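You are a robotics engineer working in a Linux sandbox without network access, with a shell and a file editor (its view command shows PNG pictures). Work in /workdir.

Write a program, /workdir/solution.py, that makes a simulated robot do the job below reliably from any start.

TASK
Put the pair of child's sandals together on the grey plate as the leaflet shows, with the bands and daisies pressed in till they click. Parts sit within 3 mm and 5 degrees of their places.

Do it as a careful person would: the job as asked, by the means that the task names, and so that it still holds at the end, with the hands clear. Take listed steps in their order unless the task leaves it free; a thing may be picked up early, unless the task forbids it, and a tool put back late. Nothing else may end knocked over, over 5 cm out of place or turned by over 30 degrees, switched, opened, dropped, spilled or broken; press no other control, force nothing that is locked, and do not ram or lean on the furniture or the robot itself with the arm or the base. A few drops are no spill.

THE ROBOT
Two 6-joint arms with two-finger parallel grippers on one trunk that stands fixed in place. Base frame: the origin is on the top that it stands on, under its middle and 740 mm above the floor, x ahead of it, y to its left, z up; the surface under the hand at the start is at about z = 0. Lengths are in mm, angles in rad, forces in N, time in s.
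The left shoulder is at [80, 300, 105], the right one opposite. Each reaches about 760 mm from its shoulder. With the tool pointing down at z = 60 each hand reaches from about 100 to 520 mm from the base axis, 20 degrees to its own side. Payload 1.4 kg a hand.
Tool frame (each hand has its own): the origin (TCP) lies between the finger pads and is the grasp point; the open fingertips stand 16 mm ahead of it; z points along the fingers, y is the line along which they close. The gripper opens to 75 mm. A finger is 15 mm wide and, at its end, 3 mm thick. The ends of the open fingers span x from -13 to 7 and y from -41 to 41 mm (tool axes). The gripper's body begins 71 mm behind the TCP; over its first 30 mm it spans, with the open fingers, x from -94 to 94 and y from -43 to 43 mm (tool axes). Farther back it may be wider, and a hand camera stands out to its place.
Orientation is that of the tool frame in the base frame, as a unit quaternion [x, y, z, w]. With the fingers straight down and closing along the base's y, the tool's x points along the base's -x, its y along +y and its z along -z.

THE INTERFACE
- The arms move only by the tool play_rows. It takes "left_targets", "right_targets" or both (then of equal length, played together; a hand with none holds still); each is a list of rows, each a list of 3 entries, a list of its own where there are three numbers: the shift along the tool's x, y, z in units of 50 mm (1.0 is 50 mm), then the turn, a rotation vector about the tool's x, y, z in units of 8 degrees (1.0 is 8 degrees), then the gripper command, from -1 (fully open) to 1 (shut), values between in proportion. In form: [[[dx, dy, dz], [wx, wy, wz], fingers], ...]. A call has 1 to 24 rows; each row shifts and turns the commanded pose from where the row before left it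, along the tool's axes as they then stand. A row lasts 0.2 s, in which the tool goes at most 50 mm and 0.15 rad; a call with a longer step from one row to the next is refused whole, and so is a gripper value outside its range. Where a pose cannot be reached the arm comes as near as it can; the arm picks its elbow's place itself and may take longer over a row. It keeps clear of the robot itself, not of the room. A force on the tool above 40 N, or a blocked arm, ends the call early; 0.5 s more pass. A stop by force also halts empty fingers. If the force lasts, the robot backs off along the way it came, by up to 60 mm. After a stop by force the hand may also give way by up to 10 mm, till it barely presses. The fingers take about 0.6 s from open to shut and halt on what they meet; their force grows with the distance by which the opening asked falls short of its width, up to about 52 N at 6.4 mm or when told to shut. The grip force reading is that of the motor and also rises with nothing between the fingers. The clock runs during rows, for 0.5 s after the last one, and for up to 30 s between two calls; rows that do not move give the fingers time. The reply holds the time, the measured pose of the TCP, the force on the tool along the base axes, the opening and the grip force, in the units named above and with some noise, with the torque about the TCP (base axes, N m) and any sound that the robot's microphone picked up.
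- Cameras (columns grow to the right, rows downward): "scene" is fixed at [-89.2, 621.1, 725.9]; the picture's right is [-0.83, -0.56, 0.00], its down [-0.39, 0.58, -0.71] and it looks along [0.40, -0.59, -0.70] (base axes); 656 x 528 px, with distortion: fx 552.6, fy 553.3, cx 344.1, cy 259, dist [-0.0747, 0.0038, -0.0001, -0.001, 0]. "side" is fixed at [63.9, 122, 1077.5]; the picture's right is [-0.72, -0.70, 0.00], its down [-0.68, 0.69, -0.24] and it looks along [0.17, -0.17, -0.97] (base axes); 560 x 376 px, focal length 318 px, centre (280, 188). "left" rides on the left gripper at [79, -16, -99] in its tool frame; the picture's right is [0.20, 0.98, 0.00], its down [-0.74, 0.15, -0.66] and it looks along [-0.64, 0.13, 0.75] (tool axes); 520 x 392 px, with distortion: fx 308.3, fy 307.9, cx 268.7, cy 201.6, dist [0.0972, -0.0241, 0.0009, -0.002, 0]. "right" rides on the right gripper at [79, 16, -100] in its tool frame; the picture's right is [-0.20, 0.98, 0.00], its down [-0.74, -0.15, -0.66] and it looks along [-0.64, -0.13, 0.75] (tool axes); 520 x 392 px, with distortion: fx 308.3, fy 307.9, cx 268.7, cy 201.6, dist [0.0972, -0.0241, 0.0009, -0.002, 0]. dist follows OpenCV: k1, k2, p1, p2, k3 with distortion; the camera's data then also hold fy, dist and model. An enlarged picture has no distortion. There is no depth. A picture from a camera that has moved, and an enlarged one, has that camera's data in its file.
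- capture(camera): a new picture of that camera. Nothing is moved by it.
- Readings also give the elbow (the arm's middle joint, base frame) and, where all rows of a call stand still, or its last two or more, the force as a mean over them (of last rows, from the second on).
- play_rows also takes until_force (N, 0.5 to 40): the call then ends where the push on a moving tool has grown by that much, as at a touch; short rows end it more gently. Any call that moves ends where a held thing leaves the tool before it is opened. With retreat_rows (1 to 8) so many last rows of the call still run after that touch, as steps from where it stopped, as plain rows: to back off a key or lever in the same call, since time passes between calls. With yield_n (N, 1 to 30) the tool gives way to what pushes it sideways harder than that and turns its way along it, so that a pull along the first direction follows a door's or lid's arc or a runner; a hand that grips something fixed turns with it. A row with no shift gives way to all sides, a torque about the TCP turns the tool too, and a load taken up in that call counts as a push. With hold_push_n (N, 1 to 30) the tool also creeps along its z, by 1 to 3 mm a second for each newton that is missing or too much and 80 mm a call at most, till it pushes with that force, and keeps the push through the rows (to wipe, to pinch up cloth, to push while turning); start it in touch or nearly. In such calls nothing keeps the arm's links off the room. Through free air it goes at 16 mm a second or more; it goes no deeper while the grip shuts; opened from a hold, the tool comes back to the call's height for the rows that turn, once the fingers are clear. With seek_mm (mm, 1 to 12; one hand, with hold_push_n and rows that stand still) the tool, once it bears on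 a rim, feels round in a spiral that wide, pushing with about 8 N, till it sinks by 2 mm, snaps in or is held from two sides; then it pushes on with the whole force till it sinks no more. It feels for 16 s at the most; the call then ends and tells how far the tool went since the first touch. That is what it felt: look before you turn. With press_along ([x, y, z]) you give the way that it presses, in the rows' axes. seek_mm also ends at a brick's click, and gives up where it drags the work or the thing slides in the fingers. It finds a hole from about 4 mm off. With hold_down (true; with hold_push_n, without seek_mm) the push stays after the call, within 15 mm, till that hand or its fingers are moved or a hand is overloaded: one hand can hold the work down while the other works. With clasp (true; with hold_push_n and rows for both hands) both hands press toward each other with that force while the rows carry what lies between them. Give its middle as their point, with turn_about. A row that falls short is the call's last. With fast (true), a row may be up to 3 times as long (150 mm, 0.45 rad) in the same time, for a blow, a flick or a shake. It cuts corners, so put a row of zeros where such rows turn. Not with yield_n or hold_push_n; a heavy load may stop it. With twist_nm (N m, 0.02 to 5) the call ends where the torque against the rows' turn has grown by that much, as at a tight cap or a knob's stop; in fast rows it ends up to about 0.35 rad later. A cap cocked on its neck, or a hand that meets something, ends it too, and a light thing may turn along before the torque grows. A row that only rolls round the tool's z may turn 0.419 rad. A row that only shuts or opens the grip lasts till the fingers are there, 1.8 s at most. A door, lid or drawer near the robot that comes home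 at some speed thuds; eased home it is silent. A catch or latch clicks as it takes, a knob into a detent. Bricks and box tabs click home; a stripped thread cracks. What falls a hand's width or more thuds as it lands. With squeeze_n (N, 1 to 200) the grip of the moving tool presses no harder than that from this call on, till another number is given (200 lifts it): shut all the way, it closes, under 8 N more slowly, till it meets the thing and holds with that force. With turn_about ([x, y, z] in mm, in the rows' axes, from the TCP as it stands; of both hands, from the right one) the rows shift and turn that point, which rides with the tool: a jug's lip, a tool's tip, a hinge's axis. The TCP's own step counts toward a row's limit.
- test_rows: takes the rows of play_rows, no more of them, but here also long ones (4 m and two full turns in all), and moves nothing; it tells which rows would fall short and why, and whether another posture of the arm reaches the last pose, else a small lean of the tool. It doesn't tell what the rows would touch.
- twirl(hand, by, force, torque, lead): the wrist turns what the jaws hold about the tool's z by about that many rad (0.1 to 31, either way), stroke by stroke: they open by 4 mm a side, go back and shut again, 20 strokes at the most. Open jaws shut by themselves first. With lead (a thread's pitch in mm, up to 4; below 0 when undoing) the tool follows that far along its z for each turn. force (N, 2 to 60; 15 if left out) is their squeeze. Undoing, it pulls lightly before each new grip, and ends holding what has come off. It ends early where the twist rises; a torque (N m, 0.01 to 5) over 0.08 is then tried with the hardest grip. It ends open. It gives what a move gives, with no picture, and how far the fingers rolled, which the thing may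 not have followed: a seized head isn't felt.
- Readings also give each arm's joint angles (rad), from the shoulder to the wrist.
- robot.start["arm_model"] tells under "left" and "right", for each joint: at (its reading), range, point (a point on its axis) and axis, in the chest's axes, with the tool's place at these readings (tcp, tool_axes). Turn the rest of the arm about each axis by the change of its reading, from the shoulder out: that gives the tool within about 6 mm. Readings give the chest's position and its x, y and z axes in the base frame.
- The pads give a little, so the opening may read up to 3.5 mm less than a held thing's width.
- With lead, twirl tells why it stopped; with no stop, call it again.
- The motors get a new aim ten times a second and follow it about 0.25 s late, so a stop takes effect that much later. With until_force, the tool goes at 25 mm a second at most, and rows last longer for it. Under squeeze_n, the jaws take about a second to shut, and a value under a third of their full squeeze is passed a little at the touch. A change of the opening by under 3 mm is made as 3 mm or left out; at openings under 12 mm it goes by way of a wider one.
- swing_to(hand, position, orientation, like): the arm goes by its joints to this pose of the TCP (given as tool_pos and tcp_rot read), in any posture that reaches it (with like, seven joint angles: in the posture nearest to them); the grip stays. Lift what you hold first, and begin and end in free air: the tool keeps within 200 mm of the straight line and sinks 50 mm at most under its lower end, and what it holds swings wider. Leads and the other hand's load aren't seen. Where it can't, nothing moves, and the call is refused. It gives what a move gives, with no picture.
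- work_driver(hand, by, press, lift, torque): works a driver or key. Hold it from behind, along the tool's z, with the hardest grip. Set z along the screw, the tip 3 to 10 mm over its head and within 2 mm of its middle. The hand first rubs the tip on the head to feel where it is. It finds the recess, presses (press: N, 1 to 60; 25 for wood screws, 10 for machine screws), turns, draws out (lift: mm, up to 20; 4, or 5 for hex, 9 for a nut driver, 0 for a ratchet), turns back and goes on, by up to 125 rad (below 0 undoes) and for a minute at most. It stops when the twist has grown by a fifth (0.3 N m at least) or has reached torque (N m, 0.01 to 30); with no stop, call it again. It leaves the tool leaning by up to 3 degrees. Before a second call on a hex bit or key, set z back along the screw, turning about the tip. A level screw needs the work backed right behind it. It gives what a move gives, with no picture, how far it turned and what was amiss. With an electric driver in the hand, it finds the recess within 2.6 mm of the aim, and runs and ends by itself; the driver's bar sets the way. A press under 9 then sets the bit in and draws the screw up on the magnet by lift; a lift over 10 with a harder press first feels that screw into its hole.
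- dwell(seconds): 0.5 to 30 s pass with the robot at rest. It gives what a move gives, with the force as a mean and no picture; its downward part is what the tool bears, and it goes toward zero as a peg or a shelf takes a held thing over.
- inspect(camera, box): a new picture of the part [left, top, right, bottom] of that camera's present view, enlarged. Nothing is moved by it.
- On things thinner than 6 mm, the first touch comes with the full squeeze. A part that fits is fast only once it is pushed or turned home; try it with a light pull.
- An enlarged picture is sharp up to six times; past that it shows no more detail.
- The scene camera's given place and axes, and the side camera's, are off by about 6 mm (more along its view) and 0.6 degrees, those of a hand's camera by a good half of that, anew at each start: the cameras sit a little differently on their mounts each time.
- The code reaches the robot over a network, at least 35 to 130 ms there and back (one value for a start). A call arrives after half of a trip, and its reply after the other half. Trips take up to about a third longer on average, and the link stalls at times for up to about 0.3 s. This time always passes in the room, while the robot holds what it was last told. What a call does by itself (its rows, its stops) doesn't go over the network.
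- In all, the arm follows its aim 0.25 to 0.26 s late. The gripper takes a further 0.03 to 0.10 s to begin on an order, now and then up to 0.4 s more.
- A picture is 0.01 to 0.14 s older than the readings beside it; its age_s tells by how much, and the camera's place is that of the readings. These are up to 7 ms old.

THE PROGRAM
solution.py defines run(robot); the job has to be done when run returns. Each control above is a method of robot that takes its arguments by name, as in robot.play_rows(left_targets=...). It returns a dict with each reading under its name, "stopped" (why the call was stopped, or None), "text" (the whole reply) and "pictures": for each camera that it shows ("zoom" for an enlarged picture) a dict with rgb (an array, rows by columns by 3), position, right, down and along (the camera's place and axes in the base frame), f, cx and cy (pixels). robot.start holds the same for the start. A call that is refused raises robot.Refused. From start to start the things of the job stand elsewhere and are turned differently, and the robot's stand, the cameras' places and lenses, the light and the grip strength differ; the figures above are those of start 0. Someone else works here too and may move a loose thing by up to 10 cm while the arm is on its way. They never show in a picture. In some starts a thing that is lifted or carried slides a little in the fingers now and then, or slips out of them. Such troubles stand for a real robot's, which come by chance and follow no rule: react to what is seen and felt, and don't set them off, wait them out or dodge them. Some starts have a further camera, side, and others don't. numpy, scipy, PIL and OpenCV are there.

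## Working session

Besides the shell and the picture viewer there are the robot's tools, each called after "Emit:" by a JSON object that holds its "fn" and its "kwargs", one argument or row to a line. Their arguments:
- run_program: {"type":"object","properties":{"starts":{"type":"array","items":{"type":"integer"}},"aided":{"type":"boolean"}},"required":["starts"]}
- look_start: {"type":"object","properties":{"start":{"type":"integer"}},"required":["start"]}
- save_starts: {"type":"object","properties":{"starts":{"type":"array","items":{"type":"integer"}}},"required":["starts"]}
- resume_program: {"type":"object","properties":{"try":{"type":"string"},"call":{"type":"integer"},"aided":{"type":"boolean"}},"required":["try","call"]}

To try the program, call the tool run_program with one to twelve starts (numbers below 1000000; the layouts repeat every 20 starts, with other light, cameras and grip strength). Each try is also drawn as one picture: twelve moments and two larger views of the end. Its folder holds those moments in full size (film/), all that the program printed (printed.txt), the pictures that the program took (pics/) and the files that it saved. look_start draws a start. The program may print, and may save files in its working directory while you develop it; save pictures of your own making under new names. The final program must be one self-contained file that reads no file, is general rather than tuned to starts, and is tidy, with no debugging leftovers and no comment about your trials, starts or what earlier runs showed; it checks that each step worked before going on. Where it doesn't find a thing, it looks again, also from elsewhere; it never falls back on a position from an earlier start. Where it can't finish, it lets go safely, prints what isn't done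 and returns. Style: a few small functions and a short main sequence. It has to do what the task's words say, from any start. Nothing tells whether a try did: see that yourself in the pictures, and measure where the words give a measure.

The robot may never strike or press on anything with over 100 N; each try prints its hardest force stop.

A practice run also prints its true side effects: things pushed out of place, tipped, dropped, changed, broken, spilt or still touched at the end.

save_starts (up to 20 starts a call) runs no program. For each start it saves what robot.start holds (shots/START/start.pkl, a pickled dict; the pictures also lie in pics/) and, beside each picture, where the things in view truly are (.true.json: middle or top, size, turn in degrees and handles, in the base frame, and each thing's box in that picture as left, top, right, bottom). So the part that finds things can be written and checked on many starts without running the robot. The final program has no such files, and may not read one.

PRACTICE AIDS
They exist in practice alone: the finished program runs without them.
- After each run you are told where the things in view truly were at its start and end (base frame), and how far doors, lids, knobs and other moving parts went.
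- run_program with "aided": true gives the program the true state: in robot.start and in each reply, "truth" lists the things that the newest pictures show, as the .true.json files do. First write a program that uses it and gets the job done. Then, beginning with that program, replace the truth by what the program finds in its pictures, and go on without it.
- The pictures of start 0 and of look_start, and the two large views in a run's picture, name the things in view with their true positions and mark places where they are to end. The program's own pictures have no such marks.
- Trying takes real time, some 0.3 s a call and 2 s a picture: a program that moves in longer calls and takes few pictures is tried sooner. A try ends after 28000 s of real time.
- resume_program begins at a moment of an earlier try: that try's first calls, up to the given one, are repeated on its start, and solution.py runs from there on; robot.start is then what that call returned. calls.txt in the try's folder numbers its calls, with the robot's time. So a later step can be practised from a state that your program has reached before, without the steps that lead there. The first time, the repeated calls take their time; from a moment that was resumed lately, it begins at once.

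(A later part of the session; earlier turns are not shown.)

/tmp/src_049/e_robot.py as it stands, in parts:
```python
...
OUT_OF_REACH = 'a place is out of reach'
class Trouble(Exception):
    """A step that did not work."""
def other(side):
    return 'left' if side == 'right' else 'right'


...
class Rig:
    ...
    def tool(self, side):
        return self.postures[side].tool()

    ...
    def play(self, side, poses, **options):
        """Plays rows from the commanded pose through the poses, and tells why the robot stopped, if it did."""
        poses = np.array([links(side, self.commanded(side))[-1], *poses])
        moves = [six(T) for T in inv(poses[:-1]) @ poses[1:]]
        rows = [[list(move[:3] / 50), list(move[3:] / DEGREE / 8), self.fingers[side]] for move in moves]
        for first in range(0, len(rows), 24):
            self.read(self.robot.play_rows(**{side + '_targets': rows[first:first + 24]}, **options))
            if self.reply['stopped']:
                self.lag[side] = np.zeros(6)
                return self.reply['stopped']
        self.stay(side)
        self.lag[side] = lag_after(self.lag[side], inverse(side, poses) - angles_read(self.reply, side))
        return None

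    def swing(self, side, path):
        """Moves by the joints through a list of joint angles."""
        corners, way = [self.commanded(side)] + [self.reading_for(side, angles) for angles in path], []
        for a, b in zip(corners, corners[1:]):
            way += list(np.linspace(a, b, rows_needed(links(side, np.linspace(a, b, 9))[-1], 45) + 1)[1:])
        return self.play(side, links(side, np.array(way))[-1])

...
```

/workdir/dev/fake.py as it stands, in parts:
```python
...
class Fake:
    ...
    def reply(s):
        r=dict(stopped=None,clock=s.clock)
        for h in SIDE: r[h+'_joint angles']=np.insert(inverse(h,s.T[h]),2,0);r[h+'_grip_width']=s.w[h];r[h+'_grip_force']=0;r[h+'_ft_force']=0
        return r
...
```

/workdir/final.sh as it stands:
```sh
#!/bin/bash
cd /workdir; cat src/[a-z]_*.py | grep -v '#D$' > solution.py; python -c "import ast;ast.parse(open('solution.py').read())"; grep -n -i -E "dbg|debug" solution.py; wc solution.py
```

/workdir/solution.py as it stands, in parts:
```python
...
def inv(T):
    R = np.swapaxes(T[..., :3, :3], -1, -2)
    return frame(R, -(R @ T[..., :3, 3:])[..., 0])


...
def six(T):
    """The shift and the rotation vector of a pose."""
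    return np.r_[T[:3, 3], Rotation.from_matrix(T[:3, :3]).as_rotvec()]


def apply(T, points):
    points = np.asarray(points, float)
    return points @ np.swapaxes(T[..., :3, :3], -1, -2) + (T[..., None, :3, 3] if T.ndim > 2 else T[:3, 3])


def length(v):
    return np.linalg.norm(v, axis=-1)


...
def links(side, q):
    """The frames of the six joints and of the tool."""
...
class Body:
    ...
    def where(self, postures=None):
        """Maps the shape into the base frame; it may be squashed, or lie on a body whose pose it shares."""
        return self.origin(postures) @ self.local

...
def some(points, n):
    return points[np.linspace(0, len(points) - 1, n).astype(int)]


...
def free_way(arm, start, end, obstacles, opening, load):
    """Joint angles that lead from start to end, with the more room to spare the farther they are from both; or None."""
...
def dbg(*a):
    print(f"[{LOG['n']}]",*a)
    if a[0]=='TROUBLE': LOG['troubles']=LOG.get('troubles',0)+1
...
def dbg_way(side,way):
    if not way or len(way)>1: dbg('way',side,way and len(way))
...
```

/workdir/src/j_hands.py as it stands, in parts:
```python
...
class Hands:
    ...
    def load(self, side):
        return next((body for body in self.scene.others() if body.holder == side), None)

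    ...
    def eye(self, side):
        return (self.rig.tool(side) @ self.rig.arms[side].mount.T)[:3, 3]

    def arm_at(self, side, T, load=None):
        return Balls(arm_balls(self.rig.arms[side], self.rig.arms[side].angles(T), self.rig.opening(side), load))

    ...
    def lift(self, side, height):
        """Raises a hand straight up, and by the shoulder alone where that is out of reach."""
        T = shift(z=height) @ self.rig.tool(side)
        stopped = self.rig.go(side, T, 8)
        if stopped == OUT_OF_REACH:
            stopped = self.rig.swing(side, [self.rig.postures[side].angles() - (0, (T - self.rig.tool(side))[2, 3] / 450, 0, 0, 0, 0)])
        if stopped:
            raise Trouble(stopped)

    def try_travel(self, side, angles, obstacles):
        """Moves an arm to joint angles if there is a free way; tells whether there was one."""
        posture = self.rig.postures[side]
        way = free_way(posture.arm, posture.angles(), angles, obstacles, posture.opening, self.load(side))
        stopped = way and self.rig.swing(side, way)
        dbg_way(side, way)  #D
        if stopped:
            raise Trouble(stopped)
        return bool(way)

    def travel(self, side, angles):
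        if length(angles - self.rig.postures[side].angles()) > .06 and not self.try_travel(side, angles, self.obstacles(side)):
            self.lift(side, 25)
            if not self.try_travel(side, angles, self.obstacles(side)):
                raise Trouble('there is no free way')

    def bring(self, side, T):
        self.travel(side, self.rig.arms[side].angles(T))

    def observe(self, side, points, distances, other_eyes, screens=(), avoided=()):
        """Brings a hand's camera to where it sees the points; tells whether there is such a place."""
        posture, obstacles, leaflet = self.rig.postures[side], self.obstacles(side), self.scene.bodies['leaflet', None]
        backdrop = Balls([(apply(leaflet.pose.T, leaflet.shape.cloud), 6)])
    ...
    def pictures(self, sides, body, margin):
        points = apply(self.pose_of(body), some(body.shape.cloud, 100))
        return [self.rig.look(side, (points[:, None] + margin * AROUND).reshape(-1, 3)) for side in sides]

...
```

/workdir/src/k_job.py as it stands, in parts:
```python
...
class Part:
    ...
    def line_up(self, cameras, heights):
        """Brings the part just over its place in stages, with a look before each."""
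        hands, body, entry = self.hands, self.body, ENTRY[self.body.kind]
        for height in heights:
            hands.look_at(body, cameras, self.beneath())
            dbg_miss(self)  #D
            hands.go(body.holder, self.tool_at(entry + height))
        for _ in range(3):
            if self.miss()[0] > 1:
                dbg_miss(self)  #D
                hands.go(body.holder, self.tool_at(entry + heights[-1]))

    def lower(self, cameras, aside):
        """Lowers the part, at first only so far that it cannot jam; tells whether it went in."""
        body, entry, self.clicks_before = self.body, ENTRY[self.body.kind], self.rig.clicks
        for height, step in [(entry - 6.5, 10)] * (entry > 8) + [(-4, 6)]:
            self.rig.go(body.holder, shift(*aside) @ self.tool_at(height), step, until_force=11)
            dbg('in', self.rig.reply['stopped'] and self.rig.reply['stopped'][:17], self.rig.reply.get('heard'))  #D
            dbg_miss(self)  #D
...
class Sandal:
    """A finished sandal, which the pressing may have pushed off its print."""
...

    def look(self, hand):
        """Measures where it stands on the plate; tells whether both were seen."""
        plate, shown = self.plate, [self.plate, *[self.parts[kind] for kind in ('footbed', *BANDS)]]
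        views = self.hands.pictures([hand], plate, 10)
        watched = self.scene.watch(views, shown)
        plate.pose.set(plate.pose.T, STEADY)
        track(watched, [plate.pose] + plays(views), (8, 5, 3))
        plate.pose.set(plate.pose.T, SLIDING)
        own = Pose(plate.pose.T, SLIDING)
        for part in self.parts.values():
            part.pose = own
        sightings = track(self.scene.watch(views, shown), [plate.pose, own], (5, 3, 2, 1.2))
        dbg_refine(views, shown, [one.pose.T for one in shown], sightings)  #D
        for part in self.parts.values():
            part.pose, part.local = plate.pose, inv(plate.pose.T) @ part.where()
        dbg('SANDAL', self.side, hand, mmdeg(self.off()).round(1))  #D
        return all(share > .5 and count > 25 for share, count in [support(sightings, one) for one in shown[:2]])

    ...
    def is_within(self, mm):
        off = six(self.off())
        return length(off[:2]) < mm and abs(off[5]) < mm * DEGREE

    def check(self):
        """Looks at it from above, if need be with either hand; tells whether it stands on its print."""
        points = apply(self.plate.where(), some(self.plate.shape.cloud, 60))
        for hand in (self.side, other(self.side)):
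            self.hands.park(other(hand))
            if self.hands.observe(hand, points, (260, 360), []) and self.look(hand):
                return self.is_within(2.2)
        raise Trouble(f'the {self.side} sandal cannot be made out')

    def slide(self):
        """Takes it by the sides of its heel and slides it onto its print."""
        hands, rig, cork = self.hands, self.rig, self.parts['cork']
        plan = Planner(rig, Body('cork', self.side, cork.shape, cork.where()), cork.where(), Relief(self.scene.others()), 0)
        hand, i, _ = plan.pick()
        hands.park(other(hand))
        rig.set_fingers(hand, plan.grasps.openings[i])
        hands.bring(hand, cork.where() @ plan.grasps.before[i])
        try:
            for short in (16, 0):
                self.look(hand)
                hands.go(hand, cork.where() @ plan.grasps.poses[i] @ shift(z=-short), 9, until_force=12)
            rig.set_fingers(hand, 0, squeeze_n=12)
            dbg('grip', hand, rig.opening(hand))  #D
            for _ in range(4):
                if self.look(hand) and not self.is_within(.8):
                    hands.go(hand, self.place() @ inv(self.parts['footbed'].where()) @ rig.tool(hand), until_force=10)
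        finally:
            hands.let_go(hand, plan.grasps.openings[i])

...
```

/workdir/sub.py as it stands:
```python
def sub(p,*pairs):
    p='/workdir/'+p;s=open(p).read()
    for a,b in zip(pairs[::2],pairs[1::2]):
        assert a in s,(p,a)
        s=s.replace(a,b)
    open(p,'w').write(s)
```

```bash
cd /workdir && rm -rf /tmp/src_053 && cp -r src /tmp/src_053 && python - <<'E'
from sub import sub
sub('src/e_robot.py',
"""            if self.reply['stopped']:
                self.lag[side] = np.zeros(6)
                return self.reply['stopped']
""",
"""            if self.reply['stopped'] or 'out of reach' in self.reply['text']:
                self.lag[side] = np.zeros(6)
                if not self.reply['stopped']: dbg('SHORT', [l for l in self.reply['text'].split('\\n') if 'out of reach' in l])  #D
                return self.reply['stopped'] or OUT_OF_REACH
""")
sub('src/j_hands.py',
"""        posture = self.rig.postures[side]
        way = free_way(posture.arm, posture.angles(), angles, obstacles, posture.opening, self.load(side))
        stopped = way and self.rig.swing(side, way)
        dbg_way(side, way)  #D
        if stopped:
            raise Trouble(stopped)
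        return bool(way)
""",
"""        for _ in range(3):
            posture = self.rig.postures[side]
            way = free_way(posture.arm, posture.angles(), angles, obstacles, posture.opening, self.load(side))
            stopped = way and self.rig.swing(side, way)
            dbg_way(side, way)  #D
            if not stopped:
                return bool(way)
            if stopped != OUT_OF_REACH:
                break
        raise Trouble(stopped)
""",
"""    def bring(self, side, T):
        self.travel(side, self.rig.arms[side].angles(T))
""",
"""    def bring(self, side, T):
        angles = self.rig.arms[side].angles(T)
        if np.isnan(angles).any():
            raise Trouble(OUT_OF_REACH)
        self.travel(side, angles)
""",
"""            stopped = self.rig.swing(side, [self.rig.postures[side].angles() - (0, (T - self.rig.tool(side))[2, 3] / 450, 0, 0, 0, 0)])
""",
"""            missing = (T - self.rig.tool(side))[2, 3]
            stopped = self.rig.swing(side, [self.rig.postures[side].angles() + missing / 450 * np.array([0, -1.3, .6, -.2, 0, 0])])
""",
'"""Raises a hand straight up, and by the shoulder alone where that is out of reach."""',
'"""Raises a hand straight up, and by drawing the arm in where that is out of reach."""')
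sub('src/k_job.py',
"""    def look(self, hand):
""","""    def points(self):
        return apply(self.plate.where(), some(self.plate.shape.cloud, 60))

    def look(self, cameras):
""",
"views = self.hands.pictures([hand], plate, 10)","views = self.hands.pictures(cameras, plate, 10)",
"dbg('SANDAL', self.side, hand,","dbg('SANDAL', self.side, cameras,",
"""        points = apply(self.plate.where(), some(self.plate.shape.cloud, 60))
        for hand in""","""        for hand in""",
"self.hands.observe(hand, points, (260, 360), []) and self.look(hand):","self.hands.observe(hand, self.points(), (260, 360), []) and self.look([hand]):",
"""        try:
            for short in (16, 0):
                self.look(hand)
""","""        low = hands.arm_at(hand, cork.where() @ plan.grasps.poses[i])
        cameras = [hand] + [other(hand)] * hands.observe(other(hand), self.points(), (260, 360), [hands.eye(hand)], [low])
        try:
            for short in (16, 0):
                self.look(cameras)
""",
"if self.look(hand) and not self.is_within(.8):","if self.look(cameras) and not self.is_within(.8):")
E
python - <<'E'
import sys;sys.path.insert(0,'/workdir')
import solution as S,numpy as np
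np.set_printoptions(precision=2,suppress=True)
for q in ([-0.08,1.218,0.508,1.44,0.974,1.555],[0.17,0.8,1.02,1.1,1.48,.3],[0,.3,1.9,.9,1.57,0],[0,.6,1.9,-.3,1.57,0],[0,-.1,2.2,1.0,1.57,0]):
    q=np.array(q)
    for d in ([0,-1,0,0,0,0],[0,-1.3,.6,-.2,0,0],[0,-1.3,.6,.2,0,0],[0,-1.2,.4,0,0,0]):
        A=S.links('left',q)[-1];B=S.links('left',q+30/450*np.array(d))[-1]
        print(q[1:4],d,(B-A)[:3,3],np.degrees(S.length(S.six(S.inv(A)@B)[3:])).round(1))
E
grep checkpoint runs/053_start104/printed.txt | tail -1
```

```text
[1.22 0.51 1.44] [0, -1, 0, 0, 0, 0] [ 3.83  0.31 33.06] 3.8
[1.22 0.51 1.44] [0, -1.3, 0.6, -0.2, 0, 0] [ 1.11  0.09 32.83] 3.4
[1.22 0.51 1.44] [0, -1.3, 0.6, 0.2, 0, 0] [-3.86 -0.31 32.74] 1.9
[1.22 0.51 1.44] [0, -1.2, 0.4, 0, 0, 0] [ 0.38  0.03 32.86] 3.1
[0.8  1.02 1.1 ] [0, -1, 0, 0, 0, 0] [ 2.96 -0.51 30.31] 3.8
[0.8  1.02 1.1 ] [0, -1.3, 0.6, -0.2, 0, 0] [-2.29  0.39 28.59] 3.4
[0.8  1.02 1.1 ] [0, -1.3, 0.6, 0.2, 0, 0] [-8.62  1.48 27.99] 1.9
[0.8  1.02 1.1 ] [0, -1.2, 0.4, 0, 0, 0] [-2.63  0.45 28.95] 3.1
[0.3 1.9 0.9] [0, -1, 0, 0, 0, 0] [ 5.07  0.   18.67] 3.8
[0.3 1.9 0.9] [0, -1.3, 0.6, -0.2, 0, 0] [-3.35  0.   15.2 ] 3.4
[0.3 1.9 0.9] [0, -1.3, 0.6, 0.2, 0, 0] [-9.84  0.   15.8 ] 1.9
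[0.3 1.9 0.9] [0, -1.2, 0.4, 0, 0, 0] [-2.7   0.   16.54] 3.1
[ 0.6  1.9 -0.3] [0, -1, 0, 0, 0, 0] [ 6.82  0.   34.39] 3.8
[ 0.6  1.9 -0.3] [0, -1.3, 0.6, -0.2, 0, 0] [-1.84  0.   31.76] 3.4
[ 0.6  1.9 -0.3] [0, -1.3, 0.6, 0.2, 0, 0] [-6.35  0.   27.05] 1.9
[ 0.6  1.9 -0.3] [0, -1.2, 0.4, 0, 0, 0] [-0.42  0.   31.05] 3.1
[-0.1  2.2  1. ] [0, -1, 0, 0, 0, 0] [ 3.   0.  12.2] 3.8
[-0.1  2.2  1. ] [0, -1.3, 0.6, -0.2, 0, 0] [-4.98  0.    6.49] 3.4
[-0.1  2.2  1. ] [0, -1.3, 0.6, 0.2, 0, 0] [-11.47   0.     7.09] 1.9
[-0.1  2.2  1. ] [0, -1.2, 0.4, 0, 0, 0] [-4.48  0.    8.58] 3.1
== checkpoint 850 (13, 'daisy', 'right') t=1020
```

```bash
cd /workdir && sed -i 's/np.array(\[0, -1.3, .6, -.2, 0, 0\])/np.array([0, -1.2, .3, -.15, 0, 0])/' src/j_hands.py && cat > dev/strict.py <<'E'

_within=Sandal.is_within
Sandal.is_within=lambda s,mm:_within(s,1.3 if mm>2 else mm)
E
echo '{"cp":["053_start104",850]}' > dev/cfg.json && ./build.sh dev/tail.py dev/devrun.py dev/strict.py
```

```text
(no output)
```

Emit:
{"fn": "resume_program", "kwargs": {
  "try": "053_start104",
  "call": 850
}}

```text
start 104: the program ran to its end; ended at 1218 s after 157 calls; force stops 0; side effects: none; picture: runs/056_start104/film.png
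truly, at the start (base frame, mm): sandal assembly plate middle [280.0, -25.0, 8.0], turned -90.0 degrees; left sandal tread middle [205.0, 102.0, 25.0], turned 149.0 degrees; left cork platform middle [273.0, 251.0, 23.0], turned 0.0 degrees; left footbed middle [274.0, 351.0, 19.0], turned 0.0 degrees; right sandal tread middle [304.0, -161.0, 26.0], turned 173.0 degrees; right cork platform middle [273.0, -307.0, 23.0], turned 0.0 degrees; right footbed middle [273.0, -407.0, 19.0], turned 0.0 degrees; instep band middle [480.0, 411.0, 8.0], turned 42.0 degrees; middle band middle [451.0, 145.0, 32.0], turned 0.0 degrees; left toe band middle [451.0, 255.0, 31.0], turned 0.0 degrees; daisy stud middle [388.0, 167.0, 15.0], turned 93.0 degrees; instep band middle [451.0, -418.0, 40.0], turned 0.0 degrees; middle band middle [451.0, -203.0, 32.0], turned 0.0 degrees; right toe band middle [412.0, -328.0, 16.0], turned -64.0 degrees; daisy stud middle [409.0, -443.0, 15.0], turned -144.0 degrees; right sandal parts board middle [315.0, -308.0, 11.0], turned -90.0 degrees
truly, at the end (base frame, mm): sandal assembly plate middle [280.0, -25.0, 8.0], turned -90.0 degrees; left sandal tread middle [280.0, 24.0, 21.0], turned 0.0 degrees; left cork platform middle [280.0, 24.0, 21.0], turned 0.0 degrees; left footbed middle [280.0, 24.0, 31.0], turned 0.0 degrees; right sandal tread middle [280.0, -76.0, 21.0], turned 0.0 degrees; right cork platform middle [280.0, -76.0, 21.0], turned 0.0 degrees; right footbed middle [279.0, -76.0, 31.0], turned 0.0 degrees; instep band middle [274.0, 28.0, 51.0], turned 0.0 degrees; middle band middle [314.0, 24.0, 43.0], turned 0.0 degrees; left toe band middle [352.0, 22.0, 42.0], turned 0.0 degrees; daisy stud middle [352.0,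 22.0, 64.0], turned 150.0 degrees; instep band middle [273.0, -80.0, 51.0], turned 0.0 degrees; middle band middle [313.0, -76.0, 43.0], turned -180.0 degrees; right toe band middle [352.0, -74.0, 42.0], turned 180.0 degrees; daisy stud middle [352.0, -74.0, 64.0], turned -91.0 degrees; duster middle [214.0, 505.0, 19.0], its own corners [[283.0, 550.0, 1.0], [262.0, 476.0, 18.0], [124.0, 454.0, 1.0], [127.0, 536.0, 11.0]], 24% lying open
.93/187  | toe 0.95/66 
[984] SANDAL left ['left', 'right'] [ 0.5 -1.5  0.   0.  -0.   0.3]
[988]  refine 24 plate 0.85/84 [0.0, 0.0, 0.0, 0.0, 0.0, 0.0] | footbed 0.72/51 [0.0, 0.0, 0.0, 0.0, 0.0, 0.0] | instep 0.88/235  | middle 0.96/192  | toe 0.92/63 
[988] SANDAL left ['left', 'right'] [ 0.1 -0.9  0.   0.  -0.   0.2]
[992]  refine 25 plate 0.88/87 [0.0, 0.0, 0.0, 0.0, 0.0, 0.0] | footbed 0.77/53 [0.0, 0.0, 0.0, 0.0, 0.0, 0.0] | instep 0.88/234  | middle 0.97/194  | toe 0.92/64 
[992] SANDAL left ['left', 'right'] [ 0.1 -0.8  0.   0.  -0.   0.1]
[1000]  refine 26 plate 0.96/78 [0.0, 0.0, 0.0, 0.0, 0.0, 0.0] | footbed 0.97/108 [0.0, 0.0, 0.0, 0.0, 0.0, 0.0] | instep 0.72/103  | middle 0.81/129  | toe 0.79/81 
[1000] SANDAL left ['left'] [ 0.1 -1.   0.   0.  -0.  -0.1]
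[1005]  refine 27 plate 0.95/78 [0.0, 0.0, 0.0, 0.0, 0.0, 0.0] | footbed 0.97/105 [0.0, 0.0, 0.0, 0.0, 0.0, 0.0] | instep 0.80/112  | middle 0.96/147  | toe 0.89/69 
[1005] SANDAL right ['right'] [-0.6 -0.9  0.  -0.   0.  -0. ]
.                                                                                                                                                                                                                                                                                                                                                                                                                                                                                                                                                                                                                                                                                                                                                                                                                                                                                                                                                                                                                                                                                                                                                                                                                                                                                                                                                                                                                                                                                                          
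clicks 8 troubles 0 errors 0 heard []
```

```bash
cd /workdir && sed -n '/SANDAL/,$p' runs/056_start104/printed.txt | cut -c1-200 | sed 's/\[0.0, 0.0, 0.0, 0.0, 0.0, 0.0\]//g; s/| instep.*//' | head -70
```

```text
[922] SANDAL left ['left'] [-1.3 -2.3 -0.  -0.   0.  -0.1]
[926] way left 2
[931]  refine 13 plate 0.80/84  | footbed 0.93/101  
[931] SANDAL left ['left', 'right'] [-1.4 -1.9  0.   0.  -0.   0.1]
[935]  refine 14 plate 0.90/93  | footbed 0.83/88  
[935] SANDAL left ['left', 'right'] [-0.9 -2.1  0.   0.  -0.  -0.2]
[939] grip left 57.1
[941]  refine 15 plate 0.85/85  | footbed 0.75/53  
[941] SANDAL left ['left', 'right'] [-0.7 -2.1 -0.   0.  -0.   0. ]
[945]  refine 16 plate 0.88/89  | footbed 0.76/54  
[945] SANDAL left ['left', 'right'] [-0.1 -2.   0.   0.  -0.   0. ]
[949]  refine 17 plate 0.72/70  | footbed 0.76/55  
[949] SANDAL left ['left', 'right'] [-0.3 -1.5 -0.   0.  -0.   0.2]
[953]  refine 18 plate 0.73/71  | footbed 0.76/54  
[953] SANDAL left ['left', 'right'] [-0.2 -1.3  0.   0.  -0.   0.2]
[963]  refine 19 plate 0.96/70  | footbed 0.74/81  
[963] SANDAL left ['left'] [ 0.1 -1.4 -0.   0.  -0.   0.3]
[970]  refine 20 plate 0.86/91  | footbed 0.94/102  
[970] SANDAL left ['left', 'right'] [ 0.6 -1.4  0.   0.  -0.   0. ]
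[974]  refine 21 plate 0.88/91  | footbed 0.82/86  
[974] SANDAL left ['left', 'right'] [ 0.6 -1.3  0.   0.  -0.   0. ]
[978] grip left 57.1
[980]  refine 22 plate 0.92/92  | footbed 0.74/52  
[980] SANDAL left ['left', 'right'] [ 0.4 -1.7  0.   0.  -0.   0.6]
[984]  refine 23 plate 0.87/87  | footbed 0.77/54  
[984] SANDAL left ['left', 'right'] [ 0.5 -1.5  0.   0.  -0.   0.3]
[988]  refine 24 plate 0.85/84  | footbed 0.72/51  
[988] SANDAL left ['left', 'right'] [ 0.1 -0.9  0.   0.  -0.   0.2]
[992]  refine 25 plate 0.88/87  | footbed 0.77/53  
[992] SANDAL left ['left', 'right'] [ 0.1 -0.8  0.   0.  -0.   0.1]
[1000]  refine 26 plate 0.96/78  | footbed 0.97/108  
[1000] SANDAL left ['left'] [ 0.1 -1.   0.   0.  -0.  -0.1]
[1005]  refine 27 plate 0.95/78  | footbed 0.97/105  
[1005] SANDAL right ['right'] [-0.6 -0.9  0.  -0.   0.  -0. ]
.                                                                                                                                                                                                       
clicks 8 troubles 0 errors 0 heard []
```

```bash
cd /workdir && echo '{}' > dev/cfg.json && ./final.sh && cp solution.py dev/final_057.py && grep -n -E "#" solution.py | grep -v -- '-----' | head; awk 'length>140' solution.py | wc -l
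```

```text
  2102  12774 107652 solution.py
1
```

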